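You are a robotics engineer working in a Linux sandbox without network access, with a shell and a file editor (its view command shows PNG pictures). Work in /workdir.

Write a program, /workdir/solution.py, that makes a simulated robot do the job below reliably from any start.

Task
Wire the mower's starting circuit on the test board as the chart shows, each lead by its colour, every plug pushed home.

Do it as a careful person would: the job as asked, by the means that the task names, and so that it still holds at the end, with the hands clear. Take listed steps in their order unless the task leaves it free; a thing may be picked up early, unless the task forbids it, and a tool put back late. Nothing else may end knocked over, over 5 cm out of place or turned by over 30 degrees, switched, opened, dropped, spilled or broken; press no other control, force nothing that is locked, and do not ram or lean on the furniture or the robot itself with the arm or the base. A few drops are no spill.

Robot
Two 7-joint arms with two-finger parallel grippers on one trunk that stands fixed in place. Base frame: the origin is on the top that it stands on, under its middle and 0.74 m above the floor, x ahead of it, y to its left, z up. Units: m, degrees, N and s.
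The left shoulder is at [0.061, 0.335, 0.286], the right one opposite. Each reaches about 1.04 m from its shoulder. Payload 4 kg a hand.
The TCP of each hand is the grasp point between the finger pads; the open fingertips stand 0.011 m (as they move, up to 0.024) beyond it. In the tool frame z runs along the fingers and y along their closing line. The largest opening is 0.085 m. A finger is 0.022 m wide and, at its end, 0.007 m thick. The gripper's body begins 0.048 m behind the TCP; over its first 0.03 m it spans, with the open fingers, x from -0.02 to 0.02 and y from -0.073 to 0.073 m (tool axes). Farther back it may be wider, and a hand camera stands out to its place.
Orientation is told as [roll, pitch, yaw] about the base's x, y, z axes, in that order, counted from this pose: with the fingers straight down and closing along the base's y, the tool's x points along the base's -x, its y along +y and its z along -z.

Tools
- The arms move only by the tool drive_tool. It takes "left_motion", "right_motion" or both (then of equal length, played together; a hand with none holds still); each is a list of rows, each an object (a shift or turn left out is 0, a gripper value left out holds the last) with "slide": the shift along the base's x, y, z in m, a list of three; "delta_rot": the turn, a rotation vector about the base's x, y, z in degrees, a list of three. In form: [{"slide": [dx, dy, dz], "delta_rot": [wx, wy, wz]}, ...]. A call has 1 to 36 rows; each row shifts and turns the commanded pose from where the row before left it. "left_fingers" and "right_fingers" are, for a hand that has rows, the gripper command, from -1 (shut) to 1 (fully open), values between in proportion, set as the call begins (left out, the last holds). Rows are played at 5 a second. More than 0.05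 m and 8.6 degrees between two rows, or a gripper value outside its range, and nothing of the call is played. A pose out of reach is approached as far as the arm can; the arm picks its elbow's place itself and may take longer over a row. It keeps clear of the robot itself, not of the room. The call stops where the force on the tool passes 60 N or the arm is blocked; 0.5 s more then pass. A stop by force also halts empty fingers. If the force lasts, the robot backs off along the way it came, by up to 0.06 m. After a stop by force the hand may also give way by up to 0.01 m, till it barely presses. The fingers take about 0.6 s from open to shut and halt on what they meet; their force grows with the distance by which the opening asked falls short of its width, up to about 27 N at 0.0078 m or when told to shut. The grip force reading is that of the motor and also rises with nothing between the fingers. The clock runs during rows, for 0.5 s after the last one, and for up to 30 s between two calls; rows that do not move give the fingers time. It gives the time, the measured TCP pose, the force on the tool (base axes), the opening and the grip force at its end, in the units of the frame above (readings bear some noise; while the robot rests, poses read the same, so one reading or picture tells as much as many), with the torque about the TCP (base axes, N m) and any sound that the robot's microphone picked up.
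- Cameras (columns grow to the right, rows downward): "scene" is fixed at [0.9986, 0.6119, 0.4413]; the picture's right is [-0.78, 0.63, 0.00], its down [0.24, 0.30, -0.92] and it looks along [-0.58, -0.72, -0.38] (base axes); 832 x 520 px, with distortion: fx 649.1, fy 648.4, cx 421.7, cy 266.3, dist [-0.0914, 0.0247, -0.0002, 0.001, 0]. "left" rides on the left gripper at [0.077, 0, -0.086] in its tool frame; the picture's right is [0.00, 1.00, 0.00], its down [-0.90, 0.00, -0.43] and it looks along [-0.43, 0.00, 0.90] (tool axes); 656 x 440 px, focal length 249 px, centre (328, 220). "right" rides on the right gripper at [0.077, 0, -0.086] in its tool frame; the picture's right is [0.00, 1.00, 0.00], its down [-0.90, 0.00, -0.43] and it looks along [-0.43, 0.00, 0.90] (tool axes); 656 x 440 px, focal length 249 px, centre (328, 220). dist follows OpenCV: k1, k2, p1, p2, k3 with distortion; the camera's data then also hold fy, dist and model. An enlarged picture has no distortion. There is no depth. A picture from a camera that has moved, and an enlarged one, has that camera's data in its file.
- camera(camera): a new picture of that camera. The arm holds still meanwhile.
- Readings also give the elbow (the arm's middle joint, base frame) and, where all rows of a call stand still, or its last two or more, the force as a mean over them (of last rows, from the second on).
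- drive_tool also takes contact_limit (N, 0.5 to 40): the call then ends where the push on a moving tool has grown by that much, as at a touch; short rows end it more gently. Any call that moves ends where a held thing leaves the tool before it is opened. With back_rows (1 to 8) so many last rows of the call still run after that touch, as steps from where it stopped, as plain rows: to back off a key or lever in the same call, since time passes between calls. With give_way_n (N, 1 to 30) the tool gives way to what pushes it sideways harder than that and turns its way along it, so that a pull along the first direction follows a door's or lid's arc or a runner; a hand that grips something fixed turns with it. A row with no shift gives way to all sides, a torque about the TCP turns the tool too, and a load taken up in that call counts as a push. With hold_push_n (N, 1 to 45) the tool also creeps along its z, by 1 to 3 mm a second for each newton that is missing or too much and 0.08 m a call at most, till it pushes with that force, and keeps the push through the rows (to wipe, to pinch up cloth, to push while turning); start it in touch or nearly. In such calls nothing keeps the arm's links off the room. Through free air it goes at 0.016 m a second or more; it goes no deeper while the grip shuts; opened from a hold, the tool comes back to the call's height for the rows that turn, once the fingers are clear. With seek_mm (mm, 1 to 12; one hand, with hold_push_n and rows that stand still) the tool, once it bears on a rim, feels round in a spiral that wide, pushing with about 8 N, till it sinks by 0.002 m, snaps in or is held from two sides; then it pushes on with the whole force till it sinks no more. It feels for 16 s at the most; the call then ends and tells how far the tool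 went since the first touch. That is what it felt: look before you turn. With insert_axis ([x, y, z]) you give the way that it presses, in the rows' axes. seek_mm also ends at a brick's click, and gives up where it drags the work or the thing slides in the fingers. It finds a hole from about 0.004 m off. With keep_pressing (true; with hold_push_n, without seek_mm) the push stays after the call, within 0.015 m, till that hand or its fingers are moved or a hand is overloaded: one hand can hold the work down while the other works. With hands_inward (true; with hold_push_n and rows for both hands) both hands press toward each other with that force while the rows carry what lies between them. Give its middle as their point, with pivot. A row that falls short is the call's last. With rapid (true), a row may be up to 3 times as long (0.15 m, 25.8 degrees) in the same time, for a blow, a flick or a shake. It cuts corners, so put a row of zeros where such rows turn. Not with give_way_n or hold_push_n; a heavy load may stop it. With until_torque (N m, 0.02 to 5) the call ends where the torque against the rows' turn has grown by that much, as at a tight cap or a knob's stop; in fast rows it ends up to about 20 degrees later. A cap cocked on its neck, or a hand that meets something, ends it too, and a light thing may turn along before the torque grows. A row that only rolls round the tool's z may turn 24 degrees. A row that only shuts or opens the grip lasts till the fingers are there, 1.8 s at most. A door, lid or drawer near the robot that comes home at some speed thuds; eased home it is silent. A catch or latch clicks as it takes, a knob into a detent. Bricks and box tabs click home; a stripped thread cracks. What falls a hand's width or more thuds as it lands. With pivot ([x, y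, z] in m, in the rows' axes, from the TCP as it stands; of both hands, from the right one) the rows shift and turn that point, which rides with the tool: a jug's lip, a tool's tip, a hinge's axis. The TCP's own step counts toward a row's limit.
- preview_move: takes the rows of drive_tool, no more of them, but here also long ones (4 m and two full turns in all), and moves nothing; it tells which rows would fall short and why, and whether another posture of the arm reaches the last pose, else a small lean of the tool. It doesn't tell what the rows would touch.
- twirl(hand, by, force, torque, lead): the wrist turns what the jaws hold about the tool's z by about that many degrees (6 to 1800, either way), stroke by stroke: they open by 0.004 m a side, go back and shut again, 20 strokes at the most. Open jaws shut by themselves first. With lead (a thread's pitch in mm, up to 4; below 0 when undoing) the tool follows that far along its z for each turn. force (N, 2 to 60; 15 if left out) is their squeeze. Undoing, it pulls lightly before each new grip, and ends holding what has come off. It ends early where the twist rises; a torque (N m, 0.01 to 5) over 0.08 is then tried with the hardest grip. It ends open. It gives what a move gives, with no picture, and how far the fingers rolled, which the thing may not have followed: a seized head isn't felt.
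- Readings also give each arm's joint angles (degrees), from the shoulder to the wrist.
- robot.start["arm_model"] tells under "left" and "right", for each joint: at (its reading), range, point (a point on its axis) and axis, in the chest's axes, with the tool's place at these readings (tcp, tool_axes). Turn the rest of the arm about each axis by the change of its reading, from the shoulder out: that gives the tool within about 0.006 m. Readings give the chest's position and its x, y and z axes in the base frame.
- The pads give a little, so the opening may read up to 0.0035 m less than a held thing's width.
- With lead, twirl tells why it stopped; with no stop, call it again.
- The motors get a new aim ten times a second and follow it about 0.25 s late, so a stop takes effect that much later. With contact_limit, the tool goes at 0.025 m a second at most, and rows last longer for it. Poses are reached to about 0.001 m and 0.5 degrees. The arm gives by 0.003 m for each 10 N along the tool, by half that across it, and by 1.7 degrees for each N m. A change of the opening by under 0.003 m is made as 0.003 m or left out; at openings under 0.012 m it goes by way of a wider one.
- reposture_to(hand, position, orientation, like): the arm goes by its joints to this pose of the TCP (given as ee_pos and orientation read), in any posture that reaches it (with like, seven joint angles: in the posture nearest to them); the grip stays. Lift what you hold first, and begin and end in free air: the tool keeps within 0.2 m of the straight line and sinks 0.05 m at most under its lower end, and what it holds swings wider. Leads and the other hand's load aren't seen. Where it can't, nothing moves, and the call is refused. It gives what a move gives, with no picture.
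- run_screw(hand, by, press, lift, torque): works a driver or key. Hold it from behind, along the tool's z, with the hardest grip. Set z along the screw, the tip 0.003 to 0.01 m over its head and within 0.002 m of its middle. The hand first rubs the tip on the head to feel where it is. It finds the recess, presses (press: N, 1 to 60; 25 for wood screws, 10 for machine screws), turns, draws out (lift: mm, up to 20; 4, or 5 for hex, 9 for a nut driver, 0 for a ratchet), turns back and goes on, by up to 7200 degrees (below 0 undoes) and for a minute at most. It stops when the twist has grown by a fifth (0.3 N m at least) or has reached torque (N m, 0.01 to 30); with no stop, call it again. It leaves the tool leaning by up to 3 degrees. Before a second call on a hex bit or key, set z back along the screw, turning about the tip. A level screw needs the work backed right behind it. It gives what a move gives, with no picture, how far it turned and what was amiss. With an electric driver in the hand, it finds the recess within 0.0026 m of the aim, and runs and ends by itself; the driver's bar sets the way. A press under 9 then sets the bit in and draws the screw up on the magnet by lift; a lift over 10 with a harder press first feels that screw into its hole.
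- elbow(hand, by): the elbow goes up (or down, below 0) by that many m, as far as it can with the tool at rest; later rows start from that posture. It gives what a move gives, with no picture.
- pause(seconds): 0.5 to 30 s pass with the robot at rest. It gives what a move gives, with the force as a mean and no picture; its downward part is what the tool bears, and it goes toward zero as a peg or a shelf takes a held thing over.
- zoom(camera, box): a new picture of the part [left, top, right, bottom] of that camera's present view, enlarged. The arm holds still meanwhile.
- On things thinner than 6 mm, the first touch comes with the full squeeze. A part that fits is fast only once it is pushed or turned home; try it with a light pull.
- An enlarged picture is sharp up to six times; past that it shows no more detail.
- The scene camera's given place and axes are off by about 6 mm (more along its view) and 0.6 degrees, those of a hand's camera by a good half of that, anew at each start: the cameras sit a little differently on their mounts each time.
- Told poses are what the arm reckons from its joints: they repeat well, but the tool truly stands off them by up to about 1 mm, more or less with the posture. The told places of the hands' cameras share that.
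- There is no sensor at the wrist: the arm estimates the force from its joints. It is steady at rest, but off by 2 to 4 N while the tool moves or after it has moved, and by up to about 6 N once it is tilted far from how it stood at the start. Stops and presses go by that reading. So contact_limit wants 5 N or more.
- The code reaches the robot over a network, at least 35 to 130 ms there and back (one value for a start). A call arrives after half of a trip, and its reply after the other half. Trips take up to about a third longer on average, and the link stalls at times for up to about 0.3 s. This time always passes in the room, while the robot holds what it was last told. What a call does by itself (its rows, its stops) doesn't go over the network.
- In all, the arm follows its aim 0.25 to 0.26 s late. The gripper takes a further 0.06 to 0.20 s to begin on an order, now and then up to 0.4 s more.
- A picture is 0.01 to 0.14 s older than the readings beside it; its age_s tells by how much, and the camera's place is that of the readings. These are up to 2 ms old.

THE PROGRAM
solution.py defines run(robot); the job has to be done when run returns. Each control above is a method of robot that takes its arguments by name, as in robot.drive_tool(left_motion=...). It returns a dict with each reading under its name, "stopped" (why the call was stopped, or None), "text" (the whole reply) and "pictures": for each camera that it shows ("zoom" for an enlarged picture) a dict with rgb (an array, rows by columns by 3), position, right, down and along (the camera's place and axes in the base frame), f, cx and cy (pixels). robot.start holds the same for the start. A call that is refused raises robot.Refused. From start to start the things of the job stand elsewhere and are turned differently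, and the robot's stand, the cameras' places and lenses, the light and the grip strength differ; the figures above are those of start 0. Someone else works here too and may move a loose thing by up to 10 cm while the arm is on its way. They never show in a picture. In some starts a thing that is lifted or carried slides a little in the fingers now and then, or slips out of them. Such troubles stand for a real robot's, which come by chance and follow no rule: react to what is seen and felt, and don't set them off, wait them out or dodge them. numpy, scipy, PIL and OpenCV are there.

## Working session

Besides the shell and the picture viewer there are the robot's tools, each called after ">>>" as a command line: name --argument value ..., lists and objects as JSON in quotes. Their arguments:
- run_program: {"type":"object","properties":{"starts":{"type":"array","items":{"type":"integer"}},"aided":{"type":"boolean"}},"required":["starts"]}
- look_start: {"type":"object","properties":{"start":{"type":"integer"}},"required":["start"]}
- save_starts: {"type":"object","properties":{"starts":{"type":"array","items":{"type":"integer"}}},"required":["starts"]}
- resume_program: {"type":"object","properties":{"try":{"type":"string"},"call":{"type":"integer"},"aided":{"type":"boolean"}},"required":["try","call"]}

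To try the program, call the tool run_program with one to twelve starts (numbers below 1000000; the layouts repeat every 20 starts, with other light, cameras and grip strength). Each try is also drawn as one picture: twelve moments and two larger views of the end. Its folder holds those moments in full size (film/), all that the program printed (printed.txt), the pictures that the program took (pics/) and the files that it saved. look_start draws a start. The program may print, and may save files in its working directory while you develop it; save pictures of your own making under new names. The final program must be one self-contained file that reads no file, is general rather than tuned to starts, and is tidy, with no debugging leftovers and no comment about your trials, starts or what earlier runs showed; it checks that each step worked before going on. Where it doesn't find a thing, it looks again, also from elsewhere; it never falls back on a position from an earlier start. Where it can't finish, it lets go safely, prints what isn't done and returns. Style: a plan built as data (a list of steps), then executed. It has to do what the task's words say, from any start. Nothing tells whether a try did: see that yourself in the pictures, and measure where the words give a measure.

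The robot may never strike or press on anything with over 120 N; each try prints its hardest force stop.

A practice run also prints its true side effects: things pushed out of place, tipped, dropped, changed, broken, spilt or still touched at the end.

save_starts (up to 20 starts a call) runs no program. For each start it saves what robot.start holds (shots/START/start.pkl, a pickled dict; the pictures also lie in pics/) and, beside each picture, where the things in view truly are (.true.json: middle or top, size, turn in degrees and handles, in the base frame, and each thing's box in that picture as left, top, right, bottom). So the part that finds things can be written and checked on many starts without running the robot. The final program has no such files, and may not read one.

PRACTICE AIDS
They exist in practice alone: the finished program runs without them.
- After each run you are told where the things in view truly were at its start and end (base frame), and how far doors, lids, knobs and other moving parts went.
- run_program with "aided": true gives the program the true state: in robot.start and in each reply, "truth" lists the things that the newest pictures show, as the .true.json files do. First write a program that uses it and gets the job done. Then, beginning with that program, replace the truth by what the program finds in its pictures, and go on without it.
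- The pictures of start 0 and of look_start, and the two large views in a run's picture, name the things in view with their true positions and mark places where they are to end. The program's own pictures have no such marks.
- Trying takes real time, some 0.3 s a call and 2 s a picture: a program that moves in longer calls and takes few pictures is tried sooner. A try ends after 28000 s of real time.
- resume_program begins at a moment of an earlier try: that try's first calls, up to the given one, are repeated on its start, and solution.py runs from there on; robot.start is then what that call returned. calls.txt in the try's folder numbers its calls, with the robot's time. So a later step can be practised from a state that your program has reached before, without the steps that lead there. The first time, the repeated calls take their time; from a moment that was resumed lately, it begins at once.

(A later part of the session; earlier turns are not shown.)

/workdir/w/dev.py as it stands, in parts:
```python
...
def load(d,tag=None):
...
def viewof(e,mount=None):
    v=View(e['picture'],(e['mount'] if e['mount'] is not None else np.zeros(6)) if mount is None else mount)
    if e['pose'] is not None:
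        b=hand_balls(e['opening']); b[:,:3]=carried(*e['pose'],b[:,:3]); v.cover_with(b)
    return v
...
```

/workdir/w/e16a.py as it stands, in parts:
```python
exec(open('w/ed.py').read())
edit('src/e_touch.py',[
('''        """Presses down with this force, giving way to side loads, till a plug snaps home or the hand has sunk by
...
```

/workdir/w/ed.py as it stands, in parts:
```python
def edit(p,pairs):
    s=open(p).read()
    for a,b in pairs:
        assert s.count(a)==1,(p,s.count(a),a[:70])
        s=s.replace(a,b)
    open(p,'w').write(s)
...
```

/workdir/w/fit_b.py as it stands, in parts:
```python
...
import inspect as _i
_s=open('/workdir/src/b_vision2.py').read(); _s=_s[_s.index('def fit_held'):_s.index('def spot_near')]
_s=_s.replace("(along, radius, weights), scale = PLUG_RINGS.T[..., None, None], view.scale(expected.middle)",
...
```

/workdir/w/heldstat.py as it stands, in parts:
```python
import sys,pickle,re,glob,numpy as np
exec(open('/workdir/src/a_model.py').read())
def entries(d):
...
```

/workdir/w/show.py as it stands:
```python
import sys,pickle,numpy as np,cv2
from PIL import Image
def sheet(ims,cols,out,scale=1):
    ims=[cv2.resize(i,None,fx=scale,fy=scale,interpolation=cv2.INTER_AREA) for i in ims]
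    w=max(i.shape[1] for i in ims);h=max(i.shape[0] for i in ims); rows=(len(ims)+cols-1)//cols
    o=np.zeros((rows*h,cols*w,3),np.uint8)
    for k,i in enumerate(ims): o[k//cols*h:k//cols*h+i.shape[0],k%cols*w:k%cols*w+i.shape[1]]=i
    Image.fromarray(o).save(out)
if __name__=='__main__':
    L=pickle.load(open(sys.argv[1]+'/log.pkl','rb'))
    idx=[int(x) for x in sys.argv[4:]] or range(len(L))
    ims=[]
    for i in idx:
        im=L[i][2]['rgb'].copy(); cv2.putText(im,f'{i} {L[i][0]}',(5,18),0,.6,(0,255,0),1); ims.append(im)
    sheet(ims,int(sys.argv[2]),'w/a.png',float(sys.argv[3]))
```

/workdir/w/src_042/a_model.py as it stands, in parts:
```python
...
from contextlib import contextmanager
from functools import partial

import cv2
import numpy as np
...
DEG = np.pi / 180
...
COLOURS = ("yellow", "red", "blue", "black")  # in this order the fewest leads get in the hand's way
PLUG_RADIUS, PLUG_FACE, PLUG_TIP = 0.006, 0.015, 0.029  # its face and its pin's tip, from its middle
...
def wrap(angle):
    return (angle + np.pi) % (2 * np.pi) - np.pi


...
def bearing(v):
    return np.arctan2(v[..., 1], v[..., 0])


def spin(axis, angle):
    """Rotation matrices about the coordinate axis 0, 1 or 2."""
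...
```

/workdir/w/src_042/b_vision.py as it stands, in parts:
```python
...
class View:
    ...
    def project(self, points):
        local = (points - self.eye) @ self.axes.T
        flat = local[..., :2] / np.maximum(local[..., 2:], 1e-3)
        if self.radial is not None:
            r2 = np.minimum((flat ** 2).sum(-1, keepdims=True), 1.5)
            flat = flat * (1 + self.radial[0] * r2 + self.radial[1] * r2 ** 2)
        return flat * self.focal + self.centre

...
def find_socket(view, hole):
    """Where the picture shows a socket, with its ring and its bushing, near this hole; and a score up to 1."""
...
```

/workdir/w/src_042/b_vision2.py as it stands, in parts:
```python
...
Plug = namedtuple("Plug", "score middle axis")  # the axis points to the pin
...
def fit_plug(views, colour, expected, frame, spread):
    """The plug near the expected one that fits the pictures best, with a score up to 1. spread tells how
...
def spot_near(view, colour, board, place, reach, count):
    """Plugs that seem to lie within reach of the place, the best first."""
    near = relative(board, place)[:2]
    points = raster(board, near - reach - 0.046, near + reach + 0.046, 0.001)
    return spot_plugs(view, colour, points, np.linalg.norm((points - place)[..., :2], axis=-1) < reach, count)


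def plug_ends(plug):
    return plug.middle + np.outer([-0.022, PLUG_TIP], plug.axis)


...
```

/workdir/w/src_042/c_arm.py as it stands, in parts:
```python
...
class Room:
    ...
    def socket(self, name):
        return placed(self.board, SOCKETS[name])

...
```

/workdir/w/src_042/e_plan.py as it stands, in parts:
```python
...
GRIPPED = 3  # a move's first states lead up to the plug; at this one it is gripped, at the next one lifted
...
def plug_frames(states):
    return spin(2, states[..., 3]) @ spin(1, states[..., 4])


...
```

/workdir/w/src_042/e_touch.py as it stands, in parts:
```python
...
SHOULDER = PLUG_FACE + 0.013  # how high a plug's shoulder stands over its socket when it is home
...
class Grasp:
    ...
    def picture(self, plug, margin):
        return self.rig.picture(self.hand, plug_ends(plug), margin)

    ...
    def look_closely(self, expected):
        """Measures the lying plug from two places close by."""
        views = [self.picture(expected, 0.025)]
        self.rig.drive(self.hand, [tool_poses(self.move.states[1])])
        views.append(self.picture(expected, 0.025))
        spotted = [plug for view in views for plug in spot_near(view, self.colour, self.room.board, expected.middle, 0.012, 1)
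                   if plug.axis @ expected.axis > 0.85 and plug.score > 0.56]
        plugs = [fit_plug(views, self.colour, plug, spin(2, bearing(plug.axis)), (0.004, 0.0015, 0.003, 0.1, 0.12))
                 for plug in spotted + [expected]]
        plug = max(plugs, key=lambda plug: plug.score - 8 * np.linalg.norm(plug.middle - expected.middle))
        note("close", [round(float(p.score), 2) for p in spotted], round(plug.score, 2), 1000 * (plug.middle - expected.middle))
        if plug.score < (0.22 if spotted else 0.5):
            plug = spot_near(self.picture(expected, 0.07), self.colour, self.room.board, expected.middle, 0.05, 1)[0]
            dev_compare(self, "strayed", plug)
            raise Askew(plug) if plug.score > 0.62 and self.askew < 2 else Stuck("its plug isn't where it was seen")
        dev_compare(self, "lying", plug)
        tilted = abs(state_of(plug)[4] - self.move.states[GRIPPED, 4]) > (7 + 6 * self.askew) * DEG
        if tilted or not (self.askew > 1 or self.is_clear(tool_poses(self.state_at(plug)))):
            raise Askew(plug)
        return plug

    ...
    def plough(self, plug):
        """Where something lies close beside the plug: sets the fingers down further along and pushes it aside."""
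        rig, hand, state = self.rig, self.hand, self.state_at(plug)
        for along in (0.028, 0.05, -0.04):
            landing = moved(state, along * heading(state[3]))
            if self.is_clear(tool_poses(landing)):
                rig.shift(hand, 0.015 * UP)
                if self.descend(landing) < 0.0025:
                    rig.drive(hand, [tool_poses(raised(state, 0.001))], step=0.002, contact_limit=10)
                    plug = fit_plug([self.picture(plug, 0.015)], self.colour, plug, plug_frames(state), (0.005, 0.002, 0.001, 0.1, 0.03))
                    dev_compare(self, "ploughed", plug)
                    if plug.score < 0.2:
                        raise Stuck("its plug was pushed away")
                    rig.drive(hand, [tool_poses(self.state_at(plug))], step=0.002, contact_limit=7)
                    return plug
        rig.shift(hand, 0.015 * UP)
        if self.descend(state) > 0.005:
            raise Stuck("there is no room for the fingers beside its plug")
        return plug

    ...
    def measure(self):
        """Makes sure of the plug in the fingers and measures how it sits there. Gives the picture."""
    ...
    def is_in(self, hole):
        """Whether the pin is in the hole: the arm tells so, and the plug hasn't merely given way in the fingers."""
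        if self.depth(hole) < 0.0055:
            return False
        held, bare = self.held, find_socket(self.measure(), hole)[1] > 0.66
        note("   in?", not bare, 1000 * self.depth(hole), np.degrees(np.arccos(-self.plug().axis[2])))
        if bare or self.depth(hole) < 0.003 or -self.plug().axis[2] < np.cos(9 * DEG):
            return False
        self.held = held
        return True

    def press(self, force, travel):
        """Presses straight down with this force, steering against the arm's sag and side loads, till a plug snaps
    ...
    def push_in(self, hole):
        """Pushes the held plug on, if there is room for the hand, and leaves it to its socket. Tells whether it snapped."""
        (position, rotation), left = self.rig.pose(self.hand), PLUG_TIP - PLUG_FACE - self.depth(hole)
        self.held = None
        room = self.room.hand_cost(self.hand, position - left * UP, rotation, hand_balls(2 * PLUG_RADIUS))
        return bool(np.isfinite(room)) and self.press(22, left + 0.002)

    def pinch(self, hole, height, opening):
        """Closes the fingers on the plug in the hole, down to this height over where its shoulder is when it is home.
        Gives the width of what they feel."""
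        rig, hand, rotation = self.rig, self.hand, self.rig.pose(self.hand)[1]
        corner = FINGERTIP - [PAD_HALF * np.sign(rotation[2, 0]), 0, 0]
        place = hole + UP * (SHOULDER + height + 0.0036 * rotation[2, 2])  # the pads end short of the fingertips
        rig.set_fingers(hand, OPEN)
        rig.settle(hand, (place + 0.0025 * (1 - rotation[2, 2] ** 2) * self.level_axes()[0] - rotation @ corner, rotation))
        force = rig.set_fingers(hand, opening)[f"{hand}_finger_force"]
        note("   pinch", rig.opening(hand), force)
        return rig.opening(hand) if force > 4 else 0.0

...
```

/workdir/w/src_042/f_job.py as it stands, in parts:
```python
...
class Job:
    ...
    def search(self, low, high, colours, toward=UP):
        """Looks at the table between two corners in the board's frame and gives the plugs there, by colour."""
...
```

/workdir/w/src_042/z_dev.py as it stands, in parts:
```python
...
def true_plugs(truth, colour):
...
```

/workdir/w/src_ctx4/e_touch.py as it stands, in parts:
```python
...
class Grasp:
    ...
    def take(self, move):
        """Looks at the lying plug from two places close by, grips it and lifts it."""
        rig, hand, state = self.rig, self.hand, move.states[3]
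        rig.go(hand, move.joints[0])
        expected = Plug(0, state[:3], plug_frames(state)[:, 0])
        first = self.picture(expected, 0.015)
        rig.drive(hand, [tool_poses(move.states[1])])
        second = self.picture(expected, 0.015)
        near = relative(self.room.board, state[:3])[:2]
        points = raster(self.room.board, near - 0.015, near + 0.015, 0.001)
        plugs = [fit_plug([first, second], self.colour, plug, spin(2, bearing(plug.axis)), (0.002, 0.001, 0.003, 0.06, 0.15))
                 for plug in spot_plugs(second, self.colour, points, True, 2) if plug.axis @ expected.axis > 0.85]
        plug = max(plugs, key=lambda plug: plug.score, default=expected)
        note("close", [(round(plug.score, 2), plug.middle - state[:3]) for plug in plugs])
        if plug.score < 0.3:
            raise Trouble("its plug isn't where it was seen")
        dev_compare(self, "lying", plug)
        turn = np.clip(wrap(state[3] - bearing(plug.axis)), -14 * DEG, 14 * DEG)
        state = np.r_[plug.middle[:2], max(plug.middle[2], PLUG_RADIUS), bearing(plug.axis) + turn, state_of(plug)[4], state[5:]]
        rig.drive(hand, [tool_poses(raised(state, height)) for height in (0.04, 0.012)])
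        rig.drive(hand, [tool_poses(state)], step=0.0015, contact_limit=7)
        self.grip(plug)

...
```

```bash
cd /workdir && cat > w/t64.py <<'E'
exec(open('/workdir/w/dev.py').read().split("if __name__")[0])
cases=[('042_start908',443,'black'),('042_start908',449,'black'),('042_start912',527,'black'),('042_start909',425,'blue'),('042_start905',403,'blue'),('041_start816',453,'blue'),('041_start804',517,'black'),('040_start707',766,'black'),('040_start606',730,'black')]
for r,c,col in cases:
    L=load('/workdir/runs/'+r); es=[e for e in L if c-3<=e['call']<=c and 'look_closely' in e['tag']]
    views=[viewof(e) for e in es]
    best=None
    for colour in COLOURS:
        for cc,u,t in true_plugs(es[-1]['truth'],colour):
            d=np.linalg.norm(views[-1].project(cc)-views[-1].size/2)
            if best is None or d<best[0]: best=(d,colour,cc,u)
    _,col,cc,u=best
    c0=min(true_plugs(es[0]['truth'],col),key=lambda t:np.linalg.norm(t[0]-cc))[0]
    true=Plug(0,cc-0.004*u,u); fr=spin(2,bearing(u))
    print(r,c,col,'moved',np.round(1000*(cc-c0),1))
    def show(n,p): print('   ',n,round(float(p.score),2),np.round(1000*(p.middle-true.middle)@fr,1),round(float(wrap(bearing(p.axis)-bearing(u))/DEG)),round(float(np.arcsin(-p.axis[2])/DEG)),round(float(np.arcsin(-u[2])/DEG)))
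    show('from truth',fit_plug(views,col,true,fr,(0.001,0.0005,0.0005,0.03,0.03)))
    show('from truth wide',fit_plug(views,col,true,fr,(0.004,0.0015,0.003,0.1,0.12)))
    for v in views:
        for p in spot_near(v,col,es[0]['board'],true.middle,0.012,1):
            show('spot',p); show('   fit',fit_plug(views,col,p,spin(2,bearing(p.axis)),(0.004,0.0015,0.003,0.1,0.12)))
E
python3 w/t64.py
```

```text
042_start908 443 black moved [0. 0. 0.]
    from truth 0.43 [ 1.3 -0.3 -0.4] 0 -1 0
    from truth wide 0.4 [ 1.5 -3.8  1.6] 1 8 0
    spot 0.68 [ 5.9 -1.2  0. ] 6 0 0
       fit 0.39 [ 2.2 -3.8  1.3] 1 7 0
    spot 0.64 [ 6.9 -1.4  0. ] 6 0 0
       fit 0.37 [ 2.6 -3.7  1.1] 1 3 0
042_start908 449 black moved [0. 0. 0.]
    from truth 0.47 [ 0.7 -0.1  0.1] 0 0 0
    from truth wide 0.39 [ 0.1 -3.7  2.1] 1 6 0
    spot 0.77 [ 3.9 -0.8  0. ] 6 0 0
       fit 0.39 [ 0.2 -3.7  1.9] 1 6 0
    spot 0.76 [ 3.7 -1.8  0. ] 6 0 0
       fit 0.39 [-0.  -3.8  2.1] 1 6 0
042_start912 527 black moved [0. 0. 0.]
    from truth 0.34 [ 0.4 -0.   0.2] 0 0 0
    from truth wide 0.38 [-0.  -3.4  2.2] 0 0 0
    spot 0.87 [0. 0. 0.] -1 0 0
       fit 0.38 [ 0.  -3.4  2.1] 0 0 0
    spot 0.86 [ 1.  -0.1  0. ] -1 0 0
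       fit 0.38 [ 0.  -3.4  2.2] 0 0 0
042_start909 425 blue moved [ 2. -2. -2.]
    from truth 0.29 [-0.   0.7 -0.4] 6 0 -1
    from truth wide 0.39 [-0.4  2.8  3.5] 9 7 -1
    spot 0.47 [2.7 5.2 0.1] 2 0 -1
       fit 0.38 [-0.3  2.8  3.6] 9 8 -1
    spot 0.63 [1.7 1.1 0.1] 8 0 -1
       fit 0.38 [-0.2  2.7  2.9] 9 6 -1
042_start905 403 blue moved [0. 0. 0.]
    from truth 0.35 [-2.3  0.2 -0.3] -4 -10 -10
    from truth wide 0.59 [-2.9  1.8  4.7] -13 11 -10
    spot 0.74 [ 3.6 -0.5 -1.3] -11 0 -10
       fit 0.62 [-2.9  1.7  4.8] -13 12 -10
    spot 0.76 [ 2.1  0.9 -1.3] -11 0 -10
       fit 0.62 [-2.9  1.7  4.8] -13 12 -10
041_start816 453 black moved [0. 0. 0.]
    from truth 0.44 [ 0.6  0.2 -0.9] 0 0 0
    from truth wide 0.43 [ 0.9  0.2 -1.3] 0 0 0
    spot 0.74 [ 2.3 -1.6  0. ] 4 0 0
       fit 0.34 [ 0.6 -2.6  1.1] 2 6 0
    spot 0.71 [ 2.3 -1.6  0. ] 4 0 0
       fit 0.34 [ 0.6 -2.6  1.1] 2 6 0
041_start804 517 blue moved [-3. -2.  0.]
    from truth 0.24 [ 0.8  2.1 -0.9] 1 0 0
    from truth wide 0.34 [ 1.6  2.3 -2.7] -2 0 0
    spot 0.48 [10.7  4.6  0. ] 0 0 0
       fit 0.34 [ 4.5  3.4 -0.6] -1 0 0
    spot 0.65 [ 1.6 -1.2  0. ] 174 0 0
       fit 0.37 [ 6.1  2.8 -1.9] 179 -1 0
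040_start707 766 black moved [0. 0. 0.]
    from truth 0.29 [-0.3 -0.3  0.1] -1 -3 0
    from truth wide 0.35 [ 5.6  3.  -0.2] -5 0 0
    spot 0.81 [ 8.6 -0.8  0. ] -179 0 0
       fit 0.36 [8.  2.5 1.4] 180 2 0
    spot 0.81 [ 9.2 -0.   0. ] -179 0 0
       fit 0.36 [8.  2.5 1.4] 180 2 0
040_start606 730 black moved [0. 0. 0.]
    from truth 0.37 [-0.4  0.4 -0. ] -1 2 0
    from truth wide 0.34 [-1.  -2.5  2.4] 0 7 0
    spot 0.71 [ 3.  -0.9  0. ] 2 0 0
       fit 0.34 [-1.2 -2.5  2.8] 1 9 0
    spot 0.75 [ 3.  -0.9  0. ] 2 0 0
       fit 0.34 [-1.2 -2.5  2.8] 1 9 0
```

```bash
cd /workdir && cat > w/e16b.py <<'E'
exec(open('w/ed.py').read())
edit('src/b_vision2.py',[
('''def plug_ends(plug):''','''def hovering(plug):
    """How high the plug is over where it would rest on the table."""
    sine = -plug.axis[2]
    return plug.middle[2] - max(PLUG_RADIUS + 0.014 * abs(sine), PLUG_TIP * sine + 0.0015)


def fit_lying(views, colour, board, expected):
    """The plug that lies near the expected one in these pictures, or None. Its distance is told less
    surely by the pictures than by the table that it rests on."""
    spotted = [plug for view in views for plug in spot_near(view, colour, board, expected.middle, 0.012, 1)
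               if plug.axis @ expected.axis > 0.85 and plug.score > 0.56]
    loose, flat = (0.004, 0.0015, 0.003, 0.1, 0.12), (0.004, 0.0005, 0.0004, 0.08, 0.02)
    plugs = [fit_plug(views, colour, plug, spin(2, bearing(plug.axis)), spread)
             for plug, spread in [*product(spotted, (loose, flat)), (expected, loose)]]
    plug = max(plugs, key=lambda plug: plug.score - 5 * np.linalg.norm(plug.middle - expected.middle)
               - 20 * np.clip(hovering(plug), 0.0007, 0.004))
    note("close", [round(float(p.score), 2) for p in spotted], round(plug.score, 2), 1000 * (plug.middle - expected.middle))
    if plug.score < (0.22 if spotted else 0.5):
        return None
    sight, error = plug.middle - views[-1].eye, hovering(plug) - np.clip(hovering(plug), -0.0007, 0.0007)
    return plug._replace(middle=plug.middle - (abs(error) < 0.005) * error * sight / sight[2])


def plug_ends(plug):'''),
])
s=open('src/e_touch.py').read()
a=s.index('        spotted = [plug for view in views'); b=s.index('            plug = spot_near(self.picture(expected, 0.07)')
open('src/e_touch.py','w').write(s[:a]+'''        plug = fit_lying(views, self.colour, self.room.board, expected)
        if plug is None:
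'''+s[b:])
edit('src/e_touch.py',[
('''        held, bare = self.held, find_socket(self.measure(), hole)[1] > 0.66
''','''        held, view, from_above = self.held, self.measure(), self.move.states[GRIPPED, 6] > 0
        bare = from_above and find_socket(view, hole)[1] > 0.66  # seen from above, a plug hides the socket it is in
'''),
('''        """Pushes the held plug on, if there is room for the hand, and leaves it to its socket. Tells whether it snapped."""''',
 '''        """Pushes the held plug on, only gently if the hand lacks room, and leaves it to its socket. Tells whether it snapped."""'''),
('return bool(np.isfinite(room)) and self.press(22, left + 0.002)','return self.press(22, left + 0.002) if np.isfinite(room) else self.press(10, 0.002)'),
('(SHOULDER + height + 0.0036 * rotation[2, 2])','(SHOULDER + height + 0.0036 * max(rotation[2, 2], -0.5))'),
('if plug.score < 0.2:','if plug.score < 0.3:'),
])
edit('src/a_model.py',[('from functools import partial\n','from functools import partial\nfrom itertools import product\n')])
E
python3 w/e16b.py; cat > w/t65.py <<'E'
import sys,re,time
exec(open('/workdir/w/dev.py').read().split("if __name__")[0])
note=lambda *a:None
part=int(sys.argv[1]); rnd=np.random.default_rng(1); out=[]
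for k,d in enumerate(sorted(glob.glob('/workdir/runs/04[12]_*'))):
    if k%2!=part or '041_start808' in d or '041_start815' in d: continue
    N=open(d+'/notes.txt').read().split('\n'); L=None
    for i,l in enumerate(N):
        e=re.search(r'\[(\d+) t.*lying (\S+) err\(along,y,w\) \[(.*?)\] tilt (\S+) true tilt (\S+)',l)
        if not e or not (float(e.group(2))<0.47 or np.abs(np.array(e.group(3).split(),float)).max()>2.5 or rnd.random()<0.1): continue
        c=int(e.group(1)); L=L or load(d)
        es=[x for x in L if c-3<=x['call']<=c and 'look_closely' in x['tag']]; views=[viewof(x) for x in es]
        col=re.search(r'wire the (\w+)',[x for x in N[:i] if '== wire' in x][-1]).group(1)
        st=np.array(eval(re.findall(r'\[[^]]*\]',[x for x in N[:i] if '] move' in x][-1])[1])); st[3:7]*=DEG
        t=time.time(); p=fit_lying(views,col,es[0]['board'],Plug(0,st[:3],plug_frames(st)[:,0]))
        if p is None: print(d[-12:],c,'None'); continue
        ce=p.middle+0.004*p.axis; cc=min(true_plugs(es[-1]['truth'],col),key=lambda t:np.linalg.norm(t[0]-ce))[0]
        y=es[-1]['pose'][1][:,1]; fr=np.c_[p.axis,y,np.cross(p.axis,y)]
        print(d[-12:],c,col,'old',e.group(2),e.group(3),'t',e.group(4),'| new',round(float(p.score),2),np.round(1000*(ce-cc)@fr,1),'t',round(float(np.degrees(np.arccos(abs(p.axis[2]))))),'true',e.group(5),round(time.time()-t,1),flush=True)
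E
(python3 w/t65.py 0 > w/o0.txt 2>&1 & python3 w/t65.py 1 > w/o1.txt 2>&1; wait); cat w/o0.txt w/o1.txt
```

```text
041_start802 489 blue old 0.56 -0.1  0.2 -0.3 t 70.3 | new 0.56 [-0.4  0.2  0.1] t 70 true 71 1.1
041_start807 433 blue old 0.65  1.6 -0.5 -2.9 t 87.1 | new 0.65 [ 0.2 -0.5 -1.2] t 87 true 87 1.0
041_start807 513 black old 0.45  1.7 -0.3 -1.2 t 89.7 | new 0.45 [ 1.  -0.3 -0.6] t 90 true 90 1.0
041_start807 557 black old 0.45  0.5 -0.2 -0.4 t 89.1 | new 0.45 [ 0.4 -0.2 -0.4] t 89 true 90 1.0
041_start809 384 blue old 0.39 -2.3  1.2 -4.2 t 89.4 | new 0.38 [ 0.5 -0.2 -2.9] t 86 true 72 1.1
041_start809 412 blue old 0.53  1.7  0.4 -2.1 t 86.9 | new 0.52 [ 1.2  0.5 -1.6] t 90 true 94 0.7
041_start809 481 blue old 0.58  2.9 -0.1 -4.3 t 88.5 | new 0.59 [ 0.1 -0.6 -0.7] t 90 true 90 1.1
041_start809 597 blue old 0.4  0.8 -0.2  1.  t 85.0 | new 0.38 [ 0.4 -0.2 -2.1] t 90 true 78 0.8
041_start809 629 blue old 0.6 -0.5 -0.3 -2.2 t 88.6 | new 0.6 [-1.  -0.1 -0.6] t 90 true 90 1.1
041_start809 1078 None
041_start811 293 blue old 0.68 0.3 0.  0.1 t 90.0 | new 0.68 [0.4 0.  0. ] t 90 true 90 1.0
042_start902 184 red old 0.7 -0.4  0.  -0.9 t 89.4 | new 0.69 [-0.7 -0.  -0.6] t 90 true 90 1.0
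042_start902 437 blue old 0.37 -0.3 -0.5  1.1 t 86.3 | new 0.33 [-0.8 -0.4 -2.8] t 90 true 71 0.8
042_start905 397 blue old 0.63 -0.2  0.2 -0.8 t 80.6 | new 0.63 [-0.3  0.2 -0.8] t 81 true 80 1.0
042_start905 403 blue old 0.62 -3.8  0.2  2.6 t 78.2 | new 0.62 [-1.4  0.2  0.5] t 78 true 80 1.1
042_start905 522 black old 0.35 -0.8 -2.8  1.7 t 83.8 | new 0.35 [-0.2 -2.7  1.1] t 83 true 90 1.0
042_start907 369 blue old 0.65  1.3 -0.  -1.2 t 80.6 | new 0.65 [ 1.  -0.  -0.9] t 81 true 81 1.1
042_start909 382 blue old 0.68  0.5 -0.1 -1.4 t 89.5 | new 0.68 [-0.4 -0.1 -0.6] t 90 true 90 1.1
042_start909 425 blue old 0.39 -0.3  3.5  2.9 t 82.1 | new 0.39 [0.2 3.5 2.1] t 82 true 89 0.7
042_start915 360 blue old 0.67 -0.   0.7 -0.1 t 90.0 | new 0.67 [-0.   0.7 -0.1] t 90 true 90 1.1
041_start804 517 blue old 0.37  1.  -3.4 -0.8 t 88.7 | new 0.38 [ 0.6 -3.3 -0.6] t 89 true 90 0.7
041_start804 587 black old 0.54  3.   1.3 -2.5 t 89.4 | new 0.55 [ 1.1  1.3 -0.6] t 90 true 90 1.0
041_start804 629 black old 0.53  2.  -0.1 -1.6 t 88.9 | new 0.53 [ 0.9 -0.1 -0.5] t 89 true 90 1.0
041_start806 560 black old 0.36  1.   1.  -0.3 t 88.7 | new 0.37 [ 1.1  0.9 -0.4] t 89 true 90 0.7
041_start810 526 black old 0.43  1.7 -0.5  0.9 t 89.0 | new 0.43 [ 1.6 -0.5  0.5] t 90 true 90 1.1
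041_start810 578 black old 0.46  1.8  1.2 -1.1 t 84.3 | new 0.46 [ 1.3  1.3 -1.1] t 87 true 85 1.1
041_start812 393 red old 0.67 -0.5 -0.1 -0.1 t 83.3 | new 0.67 [-0.5 -0.1 -0.1] t 83 true 84 1.1
041_start812 476 blue old 0.67  2.2 -0.4 -0.7 t 89.0 | new 0.68 [ 1.9 -0.4 -0.4] t 89 true 90 1.0
041_start812 518 blue old 0.43 -0.  -0.2 -0.6 t 82.0 | new 0.43 [-0.1 -0.2 -1. ] t 83 true 71 0.8
041_start812 579 blue old 0.58  2.7 -0.   4.8 t 87.7 | new 0.59 [1.8 0.1 1.7] t 90 true 84 1.2
041_start812 733 black old 0.42  0.2  0.2 -1.2 t 89.6 | new 0.41 [ 0.3  0.1 -0.5] t 90 true 90 1.2
041_start816 453 black old 0.34  0.5 -2.4  0.6 t 84.1 | new 0.34 [ 0.4 -2.4  0.7] t 84 true 90 1.1
042_start904 144 yellow old 0.72 -0.  -0.1 -1.6 t 87.5 | new 0.72 [-0.4 -0.1 -1.3] t 88 true 87 1.1
042_start904 362 blue old 0.64  0.9  0.1 -0.9 t 71.9 | new 0.64 [ 0.2  0.1 -0.4] t 72 true 71 0.4
042_start906 217 yellow old 0.74  2.1  2.7 -1.1 t 89.8 | new 0.74 [ 1.7  2.7 -0.6] t 90 true 90 1.1
042_start906 501 black old 0.46  1.  -0.2 -0.7 t 89.8 | new 0.45 [ 0.8 -0.3 -0.4] t 90 true 90 1.1
042_start908 179 yellow old 0.72  0.8  0.1 -0.7 t 83.5 | new 0.72 [ 0.7  0.1 -0.5] t 83 true 84 1.1
042_start908 443 black old 0.41 -1.7 -3.6  0.4 t 78.5 | new 0.41 [-2.6 -3.7  0.8] t 79 true 90 1.1
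042_start908 449 black old 0.39 -0.2 -3.7  1.6 t 84.2 | new 0.47 [ 0.7 -0.2  0.1] t 90 true 90 1.1
042_start908 534 black old 0.44 0.4 0.6 0.1 t 90.0 | new 0.44 [0.3 0.6 0.1] t 90 true 90 1.1
042_start908 723 black old 0.45  0.5  0.8 -1.3 t 88.6 | new 0.45 [ 0.2  0.6 -0.3] t 90 true 90 0.8
042_start910 95 yellow old 0.72  1.   0.4 -1.2 t 89.3 | new 0.72 [ 0.6  0.4 -0.5] t 89 true 90 1.0
042_start910 522 blue old 0.67  0.6  0.5 -1.3 t 89.7 | new 0.67 [ 0.1  0.6 -0.7] t 90 true 90 1.0
042_start910 575 black old 0.46 -0.5  0.1  1.  t 89.6 | new 0.46 [-0.3  0.1  0.4] t 90 true 90 1.1
042_start910 613 black old 0.42  2.7 -1.6  0.2 t 85.4 | new 0.42 [ 2.6 -1.6  0.3] t 85 true 90 1.0
042_start910 620 black old 0.44  0.1 -0.3  1.  t 88.6 | new 0.44 [-0.1 -0.3  0.2] t 88 true 90 1.1
042_start912 397 blue old 0.37 0.7 0.4 2.  t 89.5 | new 0.33 [ 0.4  0.6 -2.9] t 90 true 71 0.8
042_start912 429 blue old 0.46 -0.3 -4.  -0.9 t 89.7 | new 0.46 [-0.  -3.8 -0.1] t 90 true 90 0.8
042_start912 527 black old 0.38  0.   3.3 -2.2 t 89.8 | new 0.34 [ 0.5  0.1 -0.1] t 90 true 90 1.1
042_start916 471 black old 0.41 -0.5 -1.8 -1.5 t 84.6 | new 0.42 [-1.5 -2.   0.4] t 82 true 90 1.1
042_start916 512 black old 0.36  0.2 -3.1  0.6 t 81.2 | new 0.38 [ 0.6 -3.5  0.9] t 82 true 90 1.1
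042_start916 518 black old 0.38 -0.9 -2.8  0.1 t 77.7 | new 0.39 [-1.9 -2.9  1.4] t 76 true 90 1.1
```

```bash
cd /workdir; ls; wc -l src/*; cat build.py
```

```text
build.py
pics
resume.txt
runs
shots
solution.py
src
start0
w
   178 src/a_model.py
   327 src/b_vision.py
   351 src/b_vision2.py
   173 src/c_arm.py
   249 src/d_rig.py
   308 src/e_plan.py
   353 src/e_touch.py
   476 src/f_job.py
    41 src/g_run.py
   236 src/z_dev.py
  2692 total
import glob,sys,re
files=sorted(glob.glob('/workdir/src/[a-y]*.py'))
dev=len(sys.argv)>1 and sys.argv[1]=='dev'
if dev: files.append('/workdir/src/z_dev.py')
text=''.join(open(f).read() for f in files)
if not dev:
    text=''.join(l for l in text.splitlines(True) if not re.match(r'\s*(note|dev_\w+)\(',l))
    assert not re.search(r'\bnote\(|\bdev_',text)
open('/workdir/solution.py','w').write(text)
compile(text,'s','exec')
```

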